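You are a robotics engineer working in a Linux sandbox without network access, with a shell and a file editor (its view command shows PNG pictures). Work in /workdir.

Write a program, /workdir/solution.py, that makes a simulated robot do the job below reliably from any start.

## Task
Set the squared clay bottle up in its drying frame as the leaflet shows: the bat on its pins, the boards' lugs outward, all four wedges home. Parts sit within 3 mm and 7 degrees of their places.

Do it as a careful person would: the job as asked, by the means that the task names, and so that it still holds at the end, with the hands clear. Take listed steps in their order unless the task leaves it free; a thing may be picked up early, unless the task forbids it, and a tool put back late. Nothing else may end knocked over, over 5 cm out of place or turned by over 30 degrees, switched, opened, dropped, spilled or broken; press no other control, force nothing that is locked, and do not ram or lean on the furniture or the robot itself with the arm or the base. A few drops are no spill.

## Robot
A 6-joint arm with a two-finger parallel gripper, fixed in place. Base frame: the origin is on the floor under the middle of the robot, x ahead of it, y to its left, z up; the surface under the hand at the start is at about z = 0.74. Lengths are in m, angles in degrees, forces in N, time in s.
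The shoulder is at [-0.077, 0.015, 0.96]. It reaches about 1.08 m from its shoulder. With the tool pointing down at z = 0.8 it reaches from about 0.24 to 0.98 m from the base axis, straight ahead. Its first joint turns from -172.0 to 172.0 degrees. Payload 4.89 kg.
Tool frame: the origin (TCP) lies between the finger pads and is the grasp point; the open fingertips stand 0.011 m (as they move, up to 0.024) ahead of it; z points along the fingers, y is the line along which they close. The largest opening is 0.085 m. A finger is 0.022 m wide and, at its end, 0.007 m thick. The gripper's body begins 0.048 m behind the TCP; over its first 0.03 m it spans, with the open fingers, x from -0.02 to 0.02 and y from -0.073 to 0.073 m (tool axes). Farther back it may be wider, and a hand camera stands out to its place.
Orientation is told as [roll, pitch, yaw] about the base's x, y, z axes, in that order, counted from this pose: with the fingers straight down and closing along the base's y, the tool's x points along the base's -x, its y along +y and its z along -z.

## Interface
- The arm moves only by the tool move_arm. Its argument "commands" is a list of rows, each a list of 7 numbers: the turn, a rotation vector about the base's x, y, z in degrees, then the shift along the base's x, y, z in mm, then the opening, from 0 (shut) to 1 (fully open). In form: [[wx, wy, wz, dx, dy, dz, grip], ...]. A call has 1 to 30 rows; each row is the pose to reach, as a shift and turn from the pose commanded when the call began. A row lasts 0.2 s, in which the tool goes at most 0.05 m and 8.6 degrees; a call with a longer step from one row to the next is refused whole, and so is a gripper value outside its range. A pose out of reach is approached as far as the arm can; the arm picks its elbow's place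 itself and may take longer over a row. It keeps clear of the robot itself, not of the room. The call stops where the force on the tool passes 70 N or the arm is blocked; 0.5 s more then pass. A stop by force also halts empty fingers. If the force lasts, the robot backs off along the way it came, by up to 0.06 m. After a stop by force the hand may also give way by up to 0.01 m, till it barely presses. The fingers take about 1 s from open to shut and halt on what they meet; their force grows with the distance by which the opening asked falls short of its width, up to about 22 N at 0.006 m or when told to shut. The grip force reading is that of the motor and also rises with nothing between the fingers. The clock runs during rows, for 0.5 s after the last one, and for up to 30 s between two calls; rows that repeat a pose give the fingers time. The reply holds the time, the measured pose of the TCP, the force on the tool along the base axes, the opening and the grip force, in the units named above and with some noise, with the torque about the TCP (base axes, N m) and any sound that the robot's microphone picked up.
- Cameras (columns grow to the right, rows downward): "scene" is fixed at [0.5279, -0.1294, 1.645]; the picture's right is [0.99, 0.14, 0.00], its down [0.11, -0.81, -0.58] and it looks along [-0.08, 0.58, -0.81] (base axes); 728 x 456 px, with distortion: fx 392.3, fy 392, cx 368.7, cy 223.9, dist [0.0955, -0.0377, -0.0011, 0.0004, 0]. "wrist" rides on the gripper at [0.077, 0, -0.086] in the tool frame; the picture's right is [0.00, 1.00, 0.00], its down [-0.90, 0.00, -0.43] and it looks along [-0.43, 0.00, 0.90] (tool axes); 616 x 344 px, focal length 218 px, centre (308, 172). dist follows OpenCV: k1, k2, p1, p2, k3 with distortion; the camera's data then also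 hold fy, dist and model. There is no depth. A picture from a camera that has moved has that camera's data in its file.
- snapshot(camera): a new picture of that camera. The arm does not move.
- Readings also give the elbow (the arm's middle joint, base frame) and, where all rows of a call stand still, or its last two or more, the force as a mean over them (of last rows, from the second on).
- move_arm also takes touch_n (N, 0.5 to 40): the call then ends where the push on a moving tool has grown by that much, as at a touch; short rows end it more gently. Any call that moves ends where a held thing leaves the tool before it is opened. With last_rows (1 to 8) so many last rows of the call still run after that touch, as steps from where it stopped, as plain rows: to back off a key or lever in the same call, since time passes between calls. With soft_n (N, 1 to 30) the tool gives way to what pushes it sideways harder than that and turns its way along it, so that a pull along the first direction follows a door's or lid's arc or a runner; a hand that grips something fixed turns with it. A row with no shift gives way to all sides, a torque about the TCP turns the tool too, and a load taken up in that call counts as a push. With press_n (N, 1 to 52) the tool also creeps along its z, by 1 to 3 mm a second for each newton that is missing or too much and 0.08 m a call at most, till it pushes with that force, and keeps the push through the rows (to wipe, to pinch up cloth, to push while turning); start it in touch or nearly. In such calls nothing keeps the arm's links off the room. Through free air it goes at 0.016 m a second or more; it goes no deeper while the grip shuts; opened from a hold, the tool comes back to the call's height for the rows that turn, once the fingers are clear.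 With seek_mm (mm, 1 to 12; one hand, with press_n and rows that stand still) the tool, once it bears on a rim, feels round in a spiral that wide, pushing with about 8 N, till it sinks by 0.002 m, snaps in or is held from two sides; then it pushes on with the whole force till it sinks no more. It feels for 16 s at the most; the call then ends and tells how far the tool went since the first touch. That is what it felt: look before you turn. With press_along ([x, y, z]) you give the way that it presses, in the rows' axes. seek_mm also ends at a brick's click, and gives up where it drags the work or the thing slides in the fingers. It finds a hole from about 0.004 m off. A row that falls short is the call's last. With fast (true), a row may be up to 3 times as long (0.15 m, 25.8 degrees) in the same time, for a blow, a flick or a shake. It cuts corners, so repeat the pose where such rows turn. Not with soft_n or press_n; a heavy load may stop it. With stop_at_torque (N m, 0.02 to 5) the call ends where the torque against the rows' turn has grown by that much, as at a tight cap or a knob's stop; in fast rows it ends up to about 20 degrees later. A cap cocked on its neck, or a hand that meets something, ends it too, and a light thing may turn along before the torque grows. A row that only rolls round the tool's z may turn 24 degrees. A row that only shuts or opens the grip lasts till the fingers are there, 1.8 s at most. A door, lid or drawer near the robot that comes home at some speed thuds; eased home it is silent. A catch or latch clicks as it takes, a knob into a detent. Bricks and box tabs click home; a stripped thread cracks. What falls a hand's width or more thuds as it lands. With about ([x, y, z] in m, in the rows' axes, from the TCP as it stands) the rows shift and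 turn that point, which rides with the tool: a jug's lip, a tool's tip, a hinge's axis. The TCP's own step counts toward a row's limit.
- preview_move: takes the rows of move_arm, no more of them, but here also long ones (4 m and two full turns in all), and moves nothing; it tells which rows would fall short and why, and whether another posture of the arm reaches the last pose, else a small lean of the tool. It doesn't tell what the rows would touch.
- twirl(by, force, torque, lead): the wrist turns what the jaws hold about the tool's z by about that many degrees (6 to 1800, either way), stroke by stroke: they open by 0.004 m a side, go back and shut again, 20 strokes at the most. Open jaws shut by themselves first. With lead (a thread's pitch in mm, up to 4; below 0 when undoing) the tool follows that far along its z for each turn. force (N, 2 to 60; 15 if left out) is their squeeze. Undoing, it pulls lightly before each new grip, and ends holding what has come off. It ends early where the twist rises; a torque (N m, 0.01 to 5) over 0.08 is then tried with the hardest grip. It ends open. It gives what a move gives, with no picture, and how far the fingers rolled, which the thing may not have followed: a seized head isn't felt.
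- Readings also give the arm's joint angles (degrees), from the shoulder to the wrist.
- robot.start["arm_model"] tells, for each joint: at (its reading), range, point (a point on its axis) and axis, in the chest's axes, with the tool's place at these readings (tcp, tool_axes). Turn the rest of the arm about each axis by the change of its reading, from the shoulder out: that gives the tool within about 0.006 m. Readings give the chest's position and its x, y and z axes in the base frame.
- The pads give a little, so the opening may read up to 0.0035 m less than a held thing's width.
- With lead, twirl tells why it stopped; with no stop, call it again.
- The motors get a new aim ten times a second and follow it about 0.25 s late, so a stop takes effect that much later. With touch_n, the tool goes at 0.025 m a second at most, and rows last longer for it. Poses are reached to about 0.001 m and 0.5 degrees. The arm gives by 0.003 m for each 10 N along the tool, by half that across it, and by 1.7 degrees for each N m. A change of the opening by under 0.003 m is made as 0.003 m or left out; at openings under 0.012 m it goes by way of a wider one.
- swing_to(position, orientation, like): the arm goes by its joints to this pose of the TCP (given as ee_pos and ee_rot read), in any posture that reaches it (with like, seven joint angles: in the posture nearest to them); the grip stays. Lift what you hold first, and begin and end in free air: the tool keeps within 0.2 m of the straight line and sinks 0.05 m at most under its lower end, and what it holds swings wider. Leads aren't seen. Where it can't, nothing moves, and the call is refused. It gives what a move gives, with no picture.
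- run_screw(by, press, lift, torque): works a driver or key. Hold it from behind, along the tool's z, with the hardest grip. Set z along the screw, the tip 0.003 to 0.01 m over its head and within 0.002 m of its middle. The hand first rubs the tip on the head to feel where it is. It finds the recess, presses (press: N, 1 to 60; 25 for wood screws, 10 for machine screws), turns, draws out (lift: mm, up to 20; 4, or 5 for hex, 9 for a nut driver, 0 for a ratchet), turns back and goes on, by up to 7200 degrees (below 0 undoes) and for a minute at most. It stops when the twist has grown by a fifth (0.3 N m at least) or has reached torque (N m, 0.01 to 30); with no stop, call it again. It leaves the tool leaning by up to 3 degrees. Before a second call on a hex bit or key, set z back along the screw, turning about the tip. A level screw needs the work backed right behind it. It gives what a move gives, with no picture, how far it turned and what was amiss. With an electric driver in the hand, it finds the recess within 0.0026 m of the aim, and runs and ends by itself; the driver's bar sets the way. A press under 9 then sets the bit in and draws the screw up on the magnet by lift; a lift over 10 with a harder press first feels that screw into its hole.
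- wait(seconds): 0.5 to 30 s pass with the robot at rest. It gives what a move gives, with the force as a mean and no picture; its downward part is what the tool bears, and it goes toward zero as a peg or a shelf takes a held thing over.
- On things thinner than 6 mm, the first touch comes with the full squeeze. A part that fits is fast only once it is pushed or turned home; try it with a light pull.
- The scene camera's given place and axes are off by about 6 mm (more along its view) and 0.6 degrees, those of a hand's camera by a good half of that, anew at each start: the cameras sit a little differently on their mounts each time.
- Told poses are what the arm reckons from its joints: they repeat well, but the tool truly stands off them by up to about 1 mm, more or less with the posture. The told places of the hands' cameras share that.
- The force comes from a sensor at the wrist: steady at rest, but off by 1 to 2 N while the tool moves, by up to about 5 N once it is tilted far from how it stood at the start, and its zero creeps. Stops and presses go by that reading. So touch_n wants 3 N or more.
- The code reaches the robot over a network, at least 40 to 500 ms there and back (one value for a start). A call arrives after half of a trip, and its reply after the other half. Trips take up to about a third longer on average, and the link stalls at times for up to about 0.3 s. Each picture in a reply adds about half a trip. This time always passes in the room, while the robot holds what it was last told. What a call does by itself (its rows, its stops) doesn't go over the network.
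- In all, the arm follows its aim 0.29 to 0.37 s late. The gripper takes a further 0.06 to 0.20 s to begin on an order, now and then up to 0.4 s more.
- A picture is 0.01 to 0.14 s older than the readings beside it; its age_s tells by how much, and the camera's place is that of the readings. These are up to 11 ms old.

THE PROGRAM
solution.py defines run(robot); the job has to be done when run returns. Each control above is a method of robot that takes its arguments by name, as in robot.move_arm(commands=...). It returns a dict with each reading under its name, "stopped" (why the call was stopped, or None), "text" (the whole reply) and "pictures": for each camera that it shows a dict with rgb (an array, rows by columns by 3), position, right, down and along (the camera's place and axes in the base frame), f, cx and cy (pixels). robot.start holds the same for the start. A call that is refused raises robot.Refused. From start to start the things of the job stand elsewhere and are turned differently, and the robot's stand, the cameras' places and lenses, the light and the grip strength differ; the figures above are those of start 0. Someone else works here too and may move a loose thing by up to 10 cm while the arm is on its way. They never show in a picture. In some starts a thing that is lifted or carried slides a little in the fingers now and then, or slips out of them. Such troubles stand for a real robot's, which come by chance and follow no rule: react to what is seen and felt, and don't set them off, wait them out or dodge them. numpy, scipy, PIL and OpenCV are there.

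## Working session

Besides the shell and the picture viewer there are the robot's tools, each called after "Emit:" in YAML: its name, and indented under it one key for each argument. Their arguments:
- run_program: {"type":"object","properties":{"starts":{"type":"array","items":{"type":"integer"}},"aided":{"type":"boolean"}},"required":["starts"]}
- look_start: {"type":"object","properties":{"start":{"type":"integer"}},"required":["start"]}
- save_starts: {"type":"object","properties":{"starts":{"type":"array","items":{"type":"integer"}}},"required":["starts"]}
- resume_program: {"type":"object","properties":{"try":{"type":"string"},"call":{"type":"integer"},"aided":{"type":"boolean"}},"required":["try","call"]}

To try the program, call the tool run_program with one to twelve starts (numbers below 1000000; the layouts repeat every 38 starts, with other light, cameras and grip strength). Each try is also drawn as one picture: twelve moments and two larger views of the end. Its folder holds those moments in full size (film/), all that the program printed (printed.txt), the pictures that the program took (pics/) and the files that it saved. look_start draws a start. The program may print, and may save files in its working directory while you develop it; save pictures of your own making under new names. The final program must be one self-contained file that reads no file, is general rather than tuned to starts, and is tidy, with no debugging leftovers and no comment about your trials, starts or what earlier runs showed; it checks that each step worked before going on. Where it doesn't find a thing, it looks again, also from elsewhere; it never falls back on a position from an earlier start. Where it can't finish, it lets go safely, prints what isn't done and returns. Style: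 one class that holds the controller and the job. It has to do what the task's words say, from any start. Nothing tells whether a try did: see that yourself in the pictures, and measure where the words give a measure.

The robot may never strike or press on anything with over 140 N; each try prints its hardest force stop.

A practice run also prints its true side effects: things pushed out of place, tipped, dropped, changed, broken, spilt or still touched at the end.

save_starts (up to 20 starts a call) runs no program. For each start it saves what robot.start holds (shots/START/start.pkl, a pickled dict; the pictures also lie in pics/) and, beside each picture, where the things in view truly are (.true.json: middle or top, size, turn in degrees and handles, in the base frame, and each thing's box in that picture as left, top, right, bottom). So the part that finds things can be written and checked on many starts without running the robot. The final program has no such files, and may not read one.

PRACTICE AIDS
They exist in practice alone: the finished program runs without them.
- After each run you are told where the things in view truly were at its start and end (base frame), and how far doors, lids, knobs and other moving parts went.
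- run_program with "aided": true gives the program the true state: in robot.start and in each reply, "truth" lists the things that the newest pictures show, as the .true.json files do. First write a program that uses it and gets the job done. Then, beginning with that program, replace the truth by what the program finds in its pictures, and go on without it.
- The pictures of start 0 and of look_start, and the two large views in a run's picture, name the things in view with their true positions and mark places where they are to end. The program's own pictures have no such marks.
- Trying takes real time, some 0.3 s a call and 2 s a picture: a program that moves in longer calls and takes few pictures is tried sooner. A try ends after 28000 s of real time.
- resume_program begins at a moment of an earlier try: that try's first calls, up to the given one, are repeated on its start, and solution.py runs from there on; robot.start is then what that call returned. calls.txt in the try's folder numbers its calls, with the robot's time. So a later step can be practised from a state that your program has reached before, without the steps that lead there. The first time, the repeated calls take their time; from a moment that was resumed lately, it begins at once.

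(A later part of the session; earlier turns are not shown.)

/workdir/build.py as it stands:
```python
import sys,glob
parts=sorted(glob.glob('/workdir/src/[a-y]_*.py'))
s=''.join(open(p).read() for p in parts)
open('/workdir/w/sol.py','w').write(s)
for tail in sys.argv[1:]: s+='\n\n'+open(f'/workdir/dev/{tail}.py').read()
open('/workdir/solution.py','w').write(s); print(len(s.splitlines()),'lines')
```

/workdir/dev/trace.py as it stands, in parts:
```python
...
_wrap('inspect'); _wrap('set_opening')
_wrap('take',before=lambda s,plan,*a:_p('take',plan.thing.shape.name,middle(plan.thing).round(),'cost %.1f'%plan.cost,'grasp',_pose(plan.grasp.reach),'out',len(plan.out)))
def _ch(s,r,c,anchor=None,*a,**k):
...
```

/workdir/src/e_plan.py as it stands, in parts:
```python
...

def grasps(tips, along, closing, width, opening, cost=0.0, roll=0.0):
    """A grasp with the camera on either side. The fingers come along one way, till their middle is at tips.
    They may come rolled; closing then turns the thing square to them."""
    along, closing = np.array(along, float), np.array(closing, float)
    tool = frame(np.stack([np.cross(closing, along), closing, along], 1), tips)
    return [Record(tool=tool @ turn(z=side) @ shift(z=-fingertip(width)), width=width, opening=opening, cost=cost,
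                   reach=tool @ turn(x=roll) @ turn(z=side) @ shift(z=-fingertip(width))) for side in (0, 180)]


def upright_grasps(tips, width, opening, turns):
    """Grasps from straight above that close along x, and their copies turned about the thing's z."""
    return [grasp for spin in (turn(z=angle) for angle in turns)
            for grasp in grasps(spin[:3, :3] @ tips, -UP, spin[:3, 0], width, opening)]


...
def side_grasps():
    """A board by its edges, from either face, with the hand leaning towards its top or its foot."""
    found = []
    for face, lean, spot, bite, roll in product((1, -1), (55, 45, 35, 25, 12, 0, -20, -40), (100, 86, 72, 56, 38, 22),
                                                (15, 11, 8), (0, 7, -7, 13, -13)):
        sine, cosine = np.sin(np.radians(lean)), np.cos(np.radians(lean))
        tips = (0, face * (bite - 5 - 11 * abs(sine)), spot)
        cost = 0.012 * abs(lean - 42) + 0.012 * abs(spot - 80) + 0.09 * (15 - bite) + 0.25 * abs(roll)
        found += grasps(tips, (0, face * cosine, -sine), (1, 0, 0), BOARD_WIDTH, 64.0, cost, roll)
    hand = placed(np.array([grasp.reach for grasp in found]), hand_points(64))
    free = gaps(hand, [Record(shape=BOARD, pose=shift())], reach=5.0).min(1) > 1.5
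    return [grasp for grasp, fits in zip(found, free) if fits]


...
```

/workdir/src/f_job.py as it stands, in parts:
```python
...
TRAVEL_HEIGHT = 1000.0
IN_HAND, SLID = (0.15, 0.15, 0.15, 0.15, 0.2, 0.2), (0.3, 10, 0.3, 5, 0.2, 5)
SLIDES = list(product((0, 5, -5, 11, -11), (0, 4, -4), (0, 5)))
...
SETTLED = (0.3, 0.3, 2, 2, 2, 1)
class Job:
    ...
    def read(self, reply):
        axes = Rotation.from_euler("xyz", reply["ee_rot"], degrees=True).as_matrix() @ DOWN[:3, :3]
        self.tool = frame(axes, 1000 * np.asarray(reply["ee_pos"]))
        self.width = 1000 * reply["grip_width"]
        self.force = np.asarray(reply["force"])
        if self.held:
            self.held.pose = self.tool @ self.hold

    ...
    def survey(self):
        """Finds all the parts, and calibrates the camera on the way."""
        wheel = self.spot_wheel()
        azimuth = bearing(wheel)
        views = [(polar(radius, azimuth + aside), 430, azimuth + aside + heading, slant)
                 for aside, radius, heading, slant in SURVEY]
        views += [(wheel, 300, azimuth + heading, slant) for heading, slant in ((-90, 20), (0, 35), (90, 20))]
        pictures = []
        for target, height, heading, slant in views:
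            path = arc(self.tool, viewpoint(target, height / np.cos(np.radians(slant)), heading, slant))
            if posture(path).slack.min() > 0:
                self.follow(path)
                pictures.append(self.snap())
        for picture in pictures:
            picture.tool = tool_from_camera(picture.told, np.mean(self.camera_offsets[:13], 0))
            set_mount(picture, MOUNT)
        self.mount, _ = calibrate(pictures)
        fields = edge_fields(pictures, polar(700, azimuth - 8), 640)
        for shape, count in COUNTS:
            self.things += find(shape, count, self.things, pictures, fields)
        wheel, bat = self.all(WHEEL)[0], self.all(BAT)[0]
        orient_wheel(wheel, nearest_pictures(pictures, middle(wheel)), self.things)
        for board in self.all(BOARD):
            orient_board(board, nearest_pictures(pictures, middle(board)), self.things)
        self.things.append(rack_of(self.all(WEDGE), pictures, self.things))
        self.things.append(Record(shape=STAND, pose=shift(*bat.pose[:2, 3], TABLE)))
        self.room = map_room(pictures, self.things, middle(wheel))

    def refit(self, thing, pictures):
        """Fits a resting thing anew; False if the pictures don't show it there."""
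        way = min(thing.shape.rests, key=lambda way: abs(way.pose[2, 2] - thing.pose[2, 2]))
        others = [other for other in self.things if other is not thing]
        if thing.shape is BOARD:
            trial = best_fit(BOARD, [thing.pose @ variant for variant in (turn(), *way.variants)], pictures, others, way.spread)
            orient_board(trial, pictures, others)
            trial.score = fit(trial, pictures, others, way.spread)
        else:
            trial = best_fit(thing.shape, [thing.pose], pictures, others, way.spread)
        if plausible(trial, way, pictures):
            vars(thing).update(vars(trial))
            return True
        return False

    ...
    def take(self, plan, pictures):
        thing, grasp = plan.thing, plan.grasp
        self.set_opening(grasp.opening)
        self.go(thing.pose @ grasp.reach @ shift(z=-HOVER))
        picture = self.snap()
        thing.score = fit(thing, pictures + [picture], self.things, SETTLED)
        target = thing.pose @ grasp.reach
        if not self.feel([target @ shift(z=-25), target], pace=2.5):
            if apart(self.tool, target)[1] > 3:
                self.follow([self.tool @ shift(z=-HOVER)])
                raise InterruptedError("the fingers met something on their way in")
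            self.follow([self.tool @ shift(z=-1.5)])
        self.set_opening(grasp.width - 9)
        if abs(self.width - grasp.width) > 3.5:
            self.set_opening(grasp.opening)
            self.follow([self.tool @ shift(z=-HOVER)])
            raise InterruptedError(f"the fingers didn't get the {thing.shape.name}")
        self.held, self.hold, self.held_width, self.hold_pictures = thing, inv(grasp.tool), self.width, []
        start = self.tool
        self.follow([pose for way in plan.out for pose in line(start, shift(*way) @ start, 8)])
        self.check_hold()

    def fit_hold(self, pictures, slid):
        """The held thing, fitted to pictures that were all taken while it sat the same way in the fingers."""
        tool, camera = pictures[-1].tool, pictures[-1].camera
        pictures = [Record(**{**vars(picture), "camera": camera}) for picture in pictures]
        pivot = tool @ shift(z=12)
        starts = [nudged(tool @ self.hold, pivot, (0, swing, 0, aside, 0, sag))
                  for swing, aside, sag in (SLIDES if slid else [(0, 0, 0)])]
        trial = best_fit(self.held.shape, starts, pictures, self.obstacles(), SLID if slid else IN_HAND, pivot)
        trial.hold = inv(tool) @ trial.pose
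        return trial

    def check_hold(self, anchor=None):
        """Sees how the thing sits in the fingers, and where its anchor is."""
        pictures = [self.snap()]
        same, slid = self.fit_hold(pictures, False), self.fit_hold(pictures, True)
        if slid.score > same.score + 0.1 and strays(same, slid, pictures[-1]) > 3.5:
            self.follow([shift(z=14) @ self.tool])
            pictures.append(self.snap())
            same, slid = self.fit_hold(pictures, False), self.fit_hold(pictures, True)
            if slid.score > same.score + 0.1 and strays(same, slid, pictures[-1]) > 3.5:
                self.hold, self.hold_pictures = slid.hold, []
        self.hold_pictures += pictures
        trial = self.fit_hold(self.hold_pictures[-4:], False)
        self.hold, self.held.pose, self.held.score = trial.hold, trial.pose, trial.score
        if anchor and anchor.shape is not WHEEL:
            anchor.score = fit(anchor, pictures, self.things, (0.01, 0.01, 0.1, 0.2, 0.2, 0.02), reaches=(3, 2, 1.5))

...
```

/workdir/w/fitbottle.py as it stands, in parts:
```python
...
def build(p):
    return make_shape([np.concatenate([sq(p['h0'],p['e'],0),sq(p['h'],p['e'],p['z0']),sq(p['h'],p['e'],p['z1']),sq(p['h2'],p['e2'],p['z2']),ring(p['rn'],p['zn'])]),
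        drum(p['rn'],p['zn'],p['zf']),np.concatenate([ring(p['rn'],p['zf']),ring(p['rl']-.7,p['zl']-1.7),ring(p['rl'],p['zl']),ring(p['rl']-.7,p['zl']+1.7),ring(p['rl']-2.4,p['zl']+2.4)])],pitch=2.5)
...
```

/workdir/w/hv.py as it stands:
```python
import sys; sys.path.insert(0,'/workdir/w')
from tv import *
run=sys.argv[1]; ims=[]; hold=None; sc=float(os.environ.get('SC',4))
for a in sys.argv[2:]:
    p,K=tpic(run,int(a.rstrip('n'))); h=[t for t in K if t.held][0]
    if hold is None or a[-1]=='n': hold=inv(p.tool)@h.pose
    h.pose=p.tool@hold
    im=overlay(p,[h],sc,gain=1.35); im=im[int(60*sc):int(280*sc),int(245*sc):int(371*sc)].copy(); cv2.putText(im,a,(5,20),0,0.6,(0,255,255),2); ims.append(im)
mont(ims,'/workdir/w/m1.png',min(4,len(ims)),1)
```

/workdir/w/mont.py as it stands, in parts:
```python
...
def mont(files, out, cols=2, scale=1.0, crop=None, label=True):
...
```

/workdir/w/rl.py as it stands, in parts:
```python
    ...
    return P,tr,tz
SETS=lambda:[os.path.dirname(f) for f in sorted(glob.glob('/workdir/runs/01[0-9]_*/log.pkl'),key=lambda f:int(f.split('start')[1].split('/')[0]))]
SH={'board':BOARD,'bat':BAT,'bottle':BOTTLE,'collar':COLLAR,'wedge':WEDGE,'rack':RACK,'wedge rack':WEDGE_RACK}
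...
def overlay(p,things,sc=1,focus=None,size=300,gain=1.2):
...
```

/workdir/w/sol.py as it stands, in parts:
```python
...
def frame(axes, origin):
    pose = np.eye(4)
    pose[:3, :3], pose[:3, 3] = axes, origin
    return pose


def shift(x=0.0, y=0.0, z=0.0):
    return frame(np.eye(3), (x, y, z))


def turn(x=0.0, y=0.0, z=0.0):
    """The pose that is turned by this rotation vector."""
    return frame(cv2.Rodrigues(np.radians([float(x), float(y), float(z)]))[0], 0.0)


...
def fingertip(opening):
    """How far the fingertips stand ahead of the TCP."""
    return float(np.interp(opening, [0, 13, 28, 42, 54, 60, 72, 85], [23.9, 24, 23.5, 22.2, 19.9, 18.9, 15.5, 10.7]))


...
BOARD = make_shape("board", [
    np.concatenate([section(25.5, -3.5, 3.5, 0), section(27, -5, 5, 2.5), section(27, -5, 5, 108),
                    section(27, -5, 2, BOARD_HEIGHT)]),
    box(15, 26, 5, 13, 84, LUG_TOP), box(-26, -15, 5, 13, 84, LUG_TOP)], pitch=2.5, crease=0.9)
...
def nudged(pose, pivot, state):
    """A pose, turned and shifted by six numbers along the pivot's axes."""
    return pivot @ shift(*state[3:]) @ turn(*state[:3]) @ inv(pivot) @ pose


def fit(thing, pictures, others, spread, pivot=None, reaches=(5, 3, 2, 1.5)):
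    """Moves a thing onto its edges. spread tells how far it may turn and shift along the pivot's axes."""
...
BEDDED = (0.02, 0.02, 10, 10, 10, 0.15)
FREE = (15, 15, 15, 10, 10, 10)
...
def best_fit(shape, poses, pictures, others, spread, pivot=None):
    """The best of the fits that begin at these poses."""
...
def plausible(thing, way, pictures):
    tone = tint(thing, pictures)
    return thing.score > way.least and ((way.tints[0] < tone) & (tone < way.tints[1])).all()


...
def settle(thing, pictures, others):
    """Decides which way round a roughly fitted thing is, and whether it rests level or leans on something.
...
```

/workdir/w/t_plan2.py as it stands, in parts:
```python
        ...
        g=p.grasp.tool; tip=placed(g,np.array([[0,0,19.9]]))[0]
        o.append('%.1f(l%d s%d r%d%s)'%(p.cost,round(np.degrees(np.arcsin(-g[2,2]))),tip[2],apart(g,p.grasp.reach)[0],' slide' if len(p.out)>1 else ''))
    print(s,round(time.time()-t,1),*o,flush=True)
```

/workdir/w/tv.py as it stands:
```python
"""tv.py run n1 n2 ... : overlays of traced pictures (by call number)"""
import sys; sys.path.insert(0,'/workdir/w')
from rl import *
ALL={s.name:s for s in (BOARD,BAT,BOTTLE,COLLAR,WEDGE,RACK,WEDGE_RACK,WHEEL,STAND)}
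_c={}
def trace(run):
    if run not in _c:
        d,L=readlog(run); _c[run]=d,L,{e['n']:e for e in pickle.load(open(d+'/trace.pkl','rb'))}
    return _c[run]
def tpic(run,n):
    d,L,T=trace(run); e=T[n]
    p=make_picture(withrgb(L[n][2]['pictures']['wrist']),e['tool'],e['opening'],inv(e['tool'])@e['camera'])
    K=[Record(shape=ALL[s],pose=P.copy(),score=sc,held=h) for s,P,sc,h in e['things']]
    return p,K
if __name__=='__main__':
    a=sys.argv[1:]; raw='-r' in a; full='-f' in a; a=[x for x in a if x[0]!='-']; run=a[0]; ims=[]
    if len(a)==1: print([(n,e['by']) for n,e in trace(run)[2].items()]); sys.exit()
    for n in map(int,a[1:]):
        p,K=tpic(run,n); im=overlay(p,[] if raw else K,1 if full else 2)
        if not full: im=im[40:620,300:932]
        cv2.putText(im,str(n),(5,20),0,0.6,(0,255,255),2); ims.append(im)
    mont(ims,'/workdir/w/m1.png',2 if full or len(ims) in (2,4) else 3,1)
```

```bash
cd /workdir && sed -i "s|runs/01\[0-9\]_\*|runs/01[01]_*|" w/rl.py && python - <<'E'
p='src/e_plan.py'; s=open(p).read()
a=s.index("def grasps("); b=s.index("def upright_grasps(")
s=s[:a]+'''def grasps(tips, along, closing, width, opening, cost=0.0, roll=0.0):
    """A grasp with the camera on either side: the fingers come along one way, till their middle is at tips."""
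    along, closing = np.array(along, float), np.array(closing, float)
    tool = frame(np.stack([np.cross(closing, along), closing, along], 1), tips) @ turn(x=roll)
    return [Record(tool=tool @ turn(z=side) @ shift(z=-fingertip(width)), width=width, opening=opening, cost=cost)
            for side in (0, 180)]


'''+s[b:]
s=s.replace("grasp.reach","grasp.tool")
open(p,'w').write(s)
p='src/f_job.py'; s=open(p).read()
s=s.replace("grasp.reach","grasp.tool")
s=s.replace("orient_board(board, nearest","settle(board, nearest")
a=s.index("        if thing.shape is BOARD:\n            trial = best_fit"); b=s.index("        if plausible(trial")
s=s[:a]+'''        variants = (turn(), *way.variants) if thing.shape is BOARD else [turn()]
        trial = best_fit(thing.shape, [thing.pose @ variant for variant in variants], pictures, others, way.spread)
        settle(trial, pictures, others)
'''+s[b:]
s=s.replace("thing.score = fit(thing, pictures + [picture], self.things, SETTLED)","thing.score = fit(thing, pictures + [picture], self.things, BEDDED if thing.level else FREE, reaches=(2, 1.5))")
s=s.replace("IN_HAND, SLID = (0.15, 0.15, 0.15, 0.15, 0.2, 0.2), (0.3, 10, 0.3, 5, 0.2, 5)","IN_HAND, SLID = (1.5, 0.15, 1.5, 0.15, 0.2, 0.2), (1.5, 10, 1.5, 5, 0.2, 5)")
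s=s.replace("        self.held, self.hold, self.held_width, self.hold_pictures = thing, inv(grasp.tool), self.width, []\n","""        hold = inv(self.tool) @ thing.pose
        self.hold = self.first_hold = shift(y=(inv(grasp.tool) - hold)[1, 3]) @ hold
        self.held, self.held_width, self.hold_pictures = thing, self.width, []
""")
s=s.replace("nudged(tool @ self.hold, pivot","nudged(tool @ self.first_hold, pivot").replace("self.hold, self.hold_pictures = slid.hold, []","self.first_hold, self.hold_pictures = slid.hold, []")
open(p,'w').write(s)
E
sed -i 's/plan.grasp.reach/plan.grasp.tool/' dev/trace.py; sed -i 's/p.grasp.reach/p.grasp.tool/' w/t_plan2.py; python build.py log trace
```

```text
1386 lines
```

Emit:
run_program:
  starts: [18]

```text
start 18: the program ran to its end; ended at 855 s after 401 calls; force stops 0; side effects: none; picture: runs/015_start18/film.png
truly, at the start (base frame, m): slotted bat middle [0.347, 0.845, 0.783], turned -44.0 degrees; squared clay bottle middle [0.427, 0.285, 0.815], turned -82.0 degrees; wooden collar middle [0.672, 0.564, 0.748], turned -22.0 degrees; drying board middle [0.583, 0.389, 0.746], turned 38.0 degrees; drying board middle [0.829, 0.332, 0.798], turned -49.0 degrees; drying board middle [0.367, 0.419, 0.746], turned 123.0 degrees; drying board middle [0.708, 0.163, 0.746], turned 104.0 degrees; red wedge middle [0.026, 0.772, 0.777], turned -58.0 degrees; red wedge middle [0.067, 0.797, 0.777], turned -58.0 degrees; red wedge middle [0.107, 0.822, 0.777], turned -58.0 degrees; red wedge middle [0.148, 0.848, 0.777], turned -58.0 degrees
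truly, at the end (base frame, m): slotted bat middle [0.446, 0.587, 0.798], turned -45.0 degrees; squared clay bottle middle [0.446, 0.588, 0.887], turned 45.0 degrees; wooden collar middle [0.446, 0.587, 0.894], turned 45.0 degrees; drying board middle [0.42, 0.561, 0.852], turned -45.0 degrees; drying board middle [0.472, 0.614, 0.852], turned 135.0 degrees; drying board middle [0.472, 0.56, 0.852], turned 46.0 degrees; drying board middle [0.419, 0.614, 0.852], turned -135.0 degrees; red wedge middle [0.479, 0.555, 0.895], turned 45.0 degrees; red wedge middle [0.414, 0.553, 0.895], turned -45.0 degrees; red wedge middle [0.479, 0.619, 0.895], turned 135.0 degrees; red wedge middle [0.414, 0.619, 0.895], turned -135.0 degrees; bat rest middle [0.347, 0.845, 0.755], turned -69.0 degrees; board rack middle [0.724, 0.364, 0.753], turned -45.0 degrees
```

```bash
cd /workdir && grep -v '^  *[~^F]\|^    [a-z]' runs/015_start18/trace.txt | cut -c1-230 | sed -n '/= board 4/,$p' | sed 's/anchor.*//' | tail -n +10; grep -c . runs/015_start18/trace.txt; grep 'slid\|False' runs/015_start18/trace.txt | cut -c1-110 | head -20
```

```text
[237 t505] refit board True 0.51 L17 moved (0.1 -0.6 -0.3 | -0.4 0.2 -0.0) tilt 0
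[237 t505] take board [671. 311. 806.] cost 4.4 grasp (0.0 14.1 112.9 | 117.6 117.6 -18.6) out 1
[245 t525]   hold 0.48 change (-0.9 0.1 -0.0 | 0.0 0.4 -0.0) w54.0 F [ 0.6  0.4 -0.5]
[249 t537]   hold 0.53 change (-0.1 0.4 0.1 | 0.2 -0.0 -0.3) w54.0 F [0.5 0.4 1.1] 
[251 t540]   hold 0.56 change (0.0 0.2 0.0 | 0.1 -0.1 0.0) w54.0 F [0.7 0.  0.7] 
[253 t546]   feel False left (-1.2 -0.2 -3.7 | -0.4 -0.1 -0.1) F [0.4 0.5 1.6]
[255 t549] put (0.6 -0.2 -0.0 | -0.1 -0.4 0.2)
[260 t560] frame bat 0.2d/0.6 s0.58, board 1 1.5d/1.4 s0.41, board 2 0.7d/0.8 s0.49, bottle 4.0d/3.9 s0.43, board 3 0.9d/1.4 s0.38, board 4 0.2d/0.9 s0.47
[260 t560] ===== collar
[266 t572] refit collar True 0.54 L470 moved (0.2 -0.1 -0.3 | -0.0 -0.1 -0.0) tilt 0
[266 t572] take collar [672. 564. 748.] cost 1.7 grasp (67.0 46.6 26.5 | 0.0 180.0 0.0) out 1
[273 t586]   hold 0.55 change (-0.0 -0.1 0.1 | -0.0 0.0 -0.0) w14.0 F [ 0.5  0.5 -1. ]
[276 t593]   hold 0.54 change (0.1 -0.0 -0.0 | 0.1 0.0 -0.0) w14.0 F [ 0.8  0.7 -0.5] 
[278 t598]   hold 0.57 change (0.0 -0.0 -0.1 | 0.1 -0.0 -0.0) w14.0 F [ 0.3  0.2 -0.2] 
[280 t607]   feel False left (0.1 -0.0 -2.5 | 0.2 0.3 -0.2) F [0.  0.3 0.5]
[282 t610] put (0.0 -0.4 -1.0 | -0.2 0.3 0.2)
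[287 t620] frame bat 0.3d/0.9 s0.58, board 1 1.5d/1.9 s0.70, board 2 0.6d/0.6 s0.64, bottle 3.8d/3.4 s0.47, board 3 0.4d/1.5 s0.49, board 4 0.8d/0.9 s0.64, collar 0.5d/1.6 s0.53
[287 t620] ===== wedge 1
[293 t632] refit wedge True 0.57 L76 moved (-1.3 -0.3 0.3 | -0.1 -0.0 0.5) tilt 0
[293 t632] take wedge [ 67. 797. 777.] cost 7.6 grasp (0.0 11.5 27.5 | 127.3 127.3 0.0) out 1
[301 t647]   hold 0.65 change (-0.1 0.0 -0.0 | 0.0 0.3 0.0) w27.9 F [ 0.3  0.2 -0.2]
[304 t654]   hold 0.58 change (-0.0 0.0 -0.0 | 0.0 -0.0 -0.0) w27.9 F [-0.2  0.4  0. ] 
[306 t657]   hold 0.57 change (0.0 0.0 -0.0 | 0.0 0.0 0.1) w27.9 F [0.3 0.1 0.2] 
[309 t666]   feel False left (-0.8 -0.1 -4.1 | -0.1 0.0 0.2) F [0.3 0.5 0.6]
[311 t669] put (-0.1 -0.8 0.1 | 0.0 -0.1 -0.2)
[315 t676] frame bat 0.4d/0.7 s0.59, board 1 1.8d/1.6 s0.68, board 2 0.9d/1.1 s0.59, bottle 4.0d/4.0 s0.45, board 3 1.5d/3.6 s0.54, board 4 0.9d/0.8 s0.63, collar 0.5d/1.8 s0.53, wedge 1 1.7d/0.8 s0.50
[315 t676] ===== wedge 2
[321 t688] refit wedge True 0.58 L81 moved (-0.7 -0.6 0.7 | -0.0 -0.0 -1.4) tilt 0
[321 t688] take wedge [ 27. 771. 777.] cost 7.2 grasp (0.0 11.5 27.5 | 127.3 127.3 0.0) out 1
[329 t703]   hold 0.63 change (-0.1 -0.0 0.0 | -0.0 0.3 -0.1) w27.9 F [ 0.3  0.5 -0.5]
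[332 t712]   hold 0.60 change (0.0 -0.0 0.0 | 0.0 0.0 0.1) w27.9 F [0.  0.5 0.1] 
[334 t715]   hold 0.59 change (-0.0 -0.0 0.0 | 0.0 0.1 0.1) w27.9 F [0.5 0.2 0.8] 
[337 t725]   feel False left (0.5 -0.6 -4.3 | -0.2 -0.1 -0.0) F [0.7 0.2 0.9]
[339 t728] put (-0.5 0.5 0.3 | -0.1 -0.2 0.0)
[344 t739] frame bat 0.4d/0.8 s0.59, board 1 2.2d/1.7 s0.70, board 2 1.2d/1.5 s0.60, bottle 4.0d/3.6 s0.47, board 3 3.5d/5.1 s0.57, board 4 1.0d/0.9 s0.64, collar 0.5d/2.1 s0.53, wedge 1 1.7d/0.4 s0.49, wedge 2 0.9d/0.6 s0.56
[344 t739] ===== wedge 3
[350 t751] refit wedge True 0.54 L73 moved (-0.4 -0.3 -0.1 | -0.0 -0.0 0.5) tilt 0
[350 t751] take wedge [108. 822. 777.] cost 9.0 grasp (0.0 11.5 27.5 | 127.3 -127.3 0.0) out 1
[357 t764]   hold 0.51 change (0.2 0.2 0.1 | 0.1 -0.3 0.5) w27.9 F [ 0.5  0.5 -0.6]
[361 t776]   hold 0.56 change (-0.0 0.1 0.1 | 0.1 0.1 0.0) w27.9 F [0.3 0.3 0.7] 
[363 t779]      slid? 0.51 1 (0.0 1.7 -2.0 | 4.1 -0.4 -1.3) vs same 0.33 px 4.2
[365 t781]      slid? 0.54 2 (-0.0 1.0 -1.2 | 4.1 -0.3 -1.2) vs same 0.36 px 3.8
[365 t781]   hold 0.54 change (-0.0 1.0 -1.2 | 4.1 -0.3 -1.2) w27.9 F [0.5 0.5 0.1] 
[368 t790]   feel False left (0.1 0.0 -4.9 | -0.0 -0.3 -0.2) F [1.7 1.8 1. ]
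[370 t793] put (0.0 0.4 0.9 | 0.3 0.0 0.2)
[374 t800] frame bat 0.4d/1.1 s0.58, board 1 2.5d/2.2 s0.71, board 2 0.5d/0.4 s0.60, bottle 4.6d/3.9 s0.45, board 3 3.6d/5.0 s0.64, board 4 0.8d/0.9 s0.64, collar 0.8d/2.1 s0.52, wedge 1 1.9d/0.8 s0.44, wedge 2 1.9d/0.8 s0.57, wed
[374 t800] ===== wedge 4
[380 t812] refit wedge True 0.52 L77 moved (-0.0 -0.1 -0.8 | 0.0 -0.0 1.3) tilt 0
[380 t812] take wedge [149. 847. 777.] cost 7.6 grasp (0.0 11.5 27.5 | 127.3 127.3 0.0) out 1
[387 t826]   hold 0.59 change (-0.2 -0.0 0.0 | -0.0 0.5 -0.2) w27.9 F [ 0.5  0.7 -0.2]
[390 t832]   hold 0.56 change (-0.0 -0.1 0.1 | 0.0 -0.1 -0.2) w27.9 F [0.3 0.6 0. ] 
[392 t835]   hold 0.59 change (0.0 -0.1 0.1 | -0.0 -0.0 0.1) w27.9 F [0.3 0.8 0.3] 
[395 t844]   feel False left (-0.1 0.3 -4.7 | -0.1 0.2 -0.1) F [-0.2  1.2  1. ]
[397 t847] put (0.4 0.0 0.6 | 0.2 -0.1 0.1)
[401 t855] frame bat 0.5d/0.7 s0.58, board 1 2.6d/2.6 s0.71, board 2 0.7d/1.0 s0.65, bottle 4.7d/4.2 s0.42, board 3 3.8d/5.4 s0.65, board 4 0.7d/1.0 s0.63, collar 0.7d/1.9 s0.53, wedge 1 0.9d/1.4 s0.42, wedge 2 2.3d/0.9 s0.56, wed
[401 t855] end; real 490 s, cpu 46 s, pictures 123
131
[46 t108]   feel False left (0.0 0.0 -4.5 | 0.3 -0.1 0.2) F [ 0.3  0.1 -1.2]
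[74 t170]   feel False left (0.3 0.1 -3.7 | -0.1 -0.3 0.0) F [ 0.8 -0.1  0.7]
[101 t225]   feel False left (-3.1 0.0 -2.7 | -0.0 -0.2 0.0) F [ 0.2  0.1 -0.2]
[116 t256]      slid? 0.51 1 (1.0 3.2 0.8 | 1.2 -0.4 0.8) vs same 0.42 px 2.7
[119 t264]      slid? 0.48 1 (2.4 6.3 0.6 | 2.9 -1.3 1.0) vs same 0.40 px 5.6
[123 t273]   feel False left (-0.1 0.4 -4.6 | 0.4 -0.1 0.0) F [ 0.6 -0.1  1.3]
[147 t322]      slid? 0.51 1 (-3.8 -0.5 12.3 | -0.9 0.4 0.1) vs same 0.33 px 10.0
[149 t324]      slid? 0.48 2 (-3.8 -0.6 12.0 | -0.9 0.5 0.5) vs same 0.42 px 9.9
[151 t327]      slid? 0.50 1 (-0.8 -0.4 6.3 | -0.1 0.5 2.4) vs same 0.44 px 7.6
[153 t330]   feel False left (-0.4 0.5 -4.6 | 0.3 -0.0 0.1) F [ 0.7  0.2 -2.3]
[180 t388]   feel False left (-3.3 0.4 -2.3 | -0.1 -0.3 0.0) F [ 0.5  0.4 -0.4]
[203 t439]   feel False left (-1.4 0.0 -3.9 | 0.2 -0.1 0.3) F [ 0.5 -0.1  0.3]
[225 t482]      slid? 0.67 1 (0.6 -4.3 -4.0 | -3.6 -0.3 -1.9) vs same 0.56 px 9.5
[229 t490]   feel False left (-3.5 -0.1 -1.8 | -0.4 -0.3 0.0) F [ 0.4  0.4 -0.5]
[253 t546]   feel False left (-1.2 -0.2 -3.7 | -0.4 -0.1 -0.1) F [0.4 0.5 1.6]
[280 t607]   feel False left (0.1 -0.0 -2.5 | 0.2 0.3 -0.2) F [0.  0.3 0.5]
[309 t666]   feel False left (-0.8 -0.1 -4.1 | -0.1 0.0 0.2) F [0.3 0.5 0.6]
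[337 t725]   feel False left (0.5 -0.6 -4.3 | -0.2 -0.1 -0.0) F [0.7 0.2 0.9]
[363 t779]      slid? 0.51 1 (0.0 1.7 -2.0 | 4.1 -0.4 -1.3) vs same 0.33 px 4.2
[365 t781]      slid? 0.54 2 (-0.0 1.0 -1.2 | 4.1 -0.3 -1.2) vs same 0.36 px 3.8
```

View /workdir/runs/015_start18/film.png

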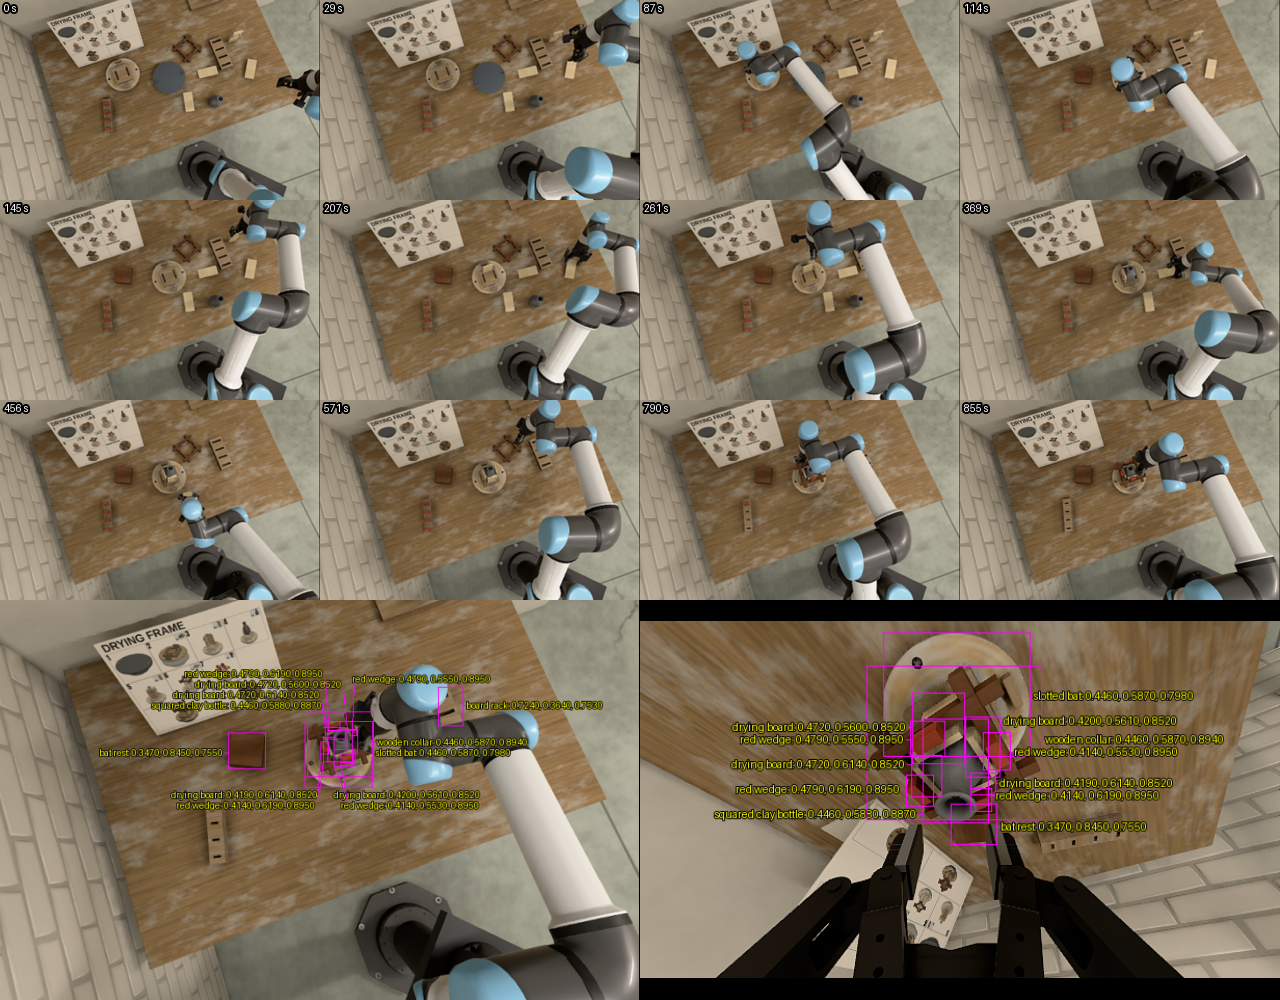

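```bash
cd /workdir
python - <<'E'
import sys; sys.path.insert(0,'/workdir/w')
from tv import *
ims=[]
for n in (357,361,363,365,276,278):
    p,K=tpic('015_start18',n)
    im=overlay(p,K,3.5,gain=1.5)[350:950,778:1378].copy() if n>300 else overlay(p,K,1.6)[:550,190:790].copy(); cv2.putText(im,str(n),(5,20),0,0.6,(0,255,255),2); ims.append(im)
mont(ims,'/workdir/w/m1.png',3,1)
E
```

```text
(no output)
```

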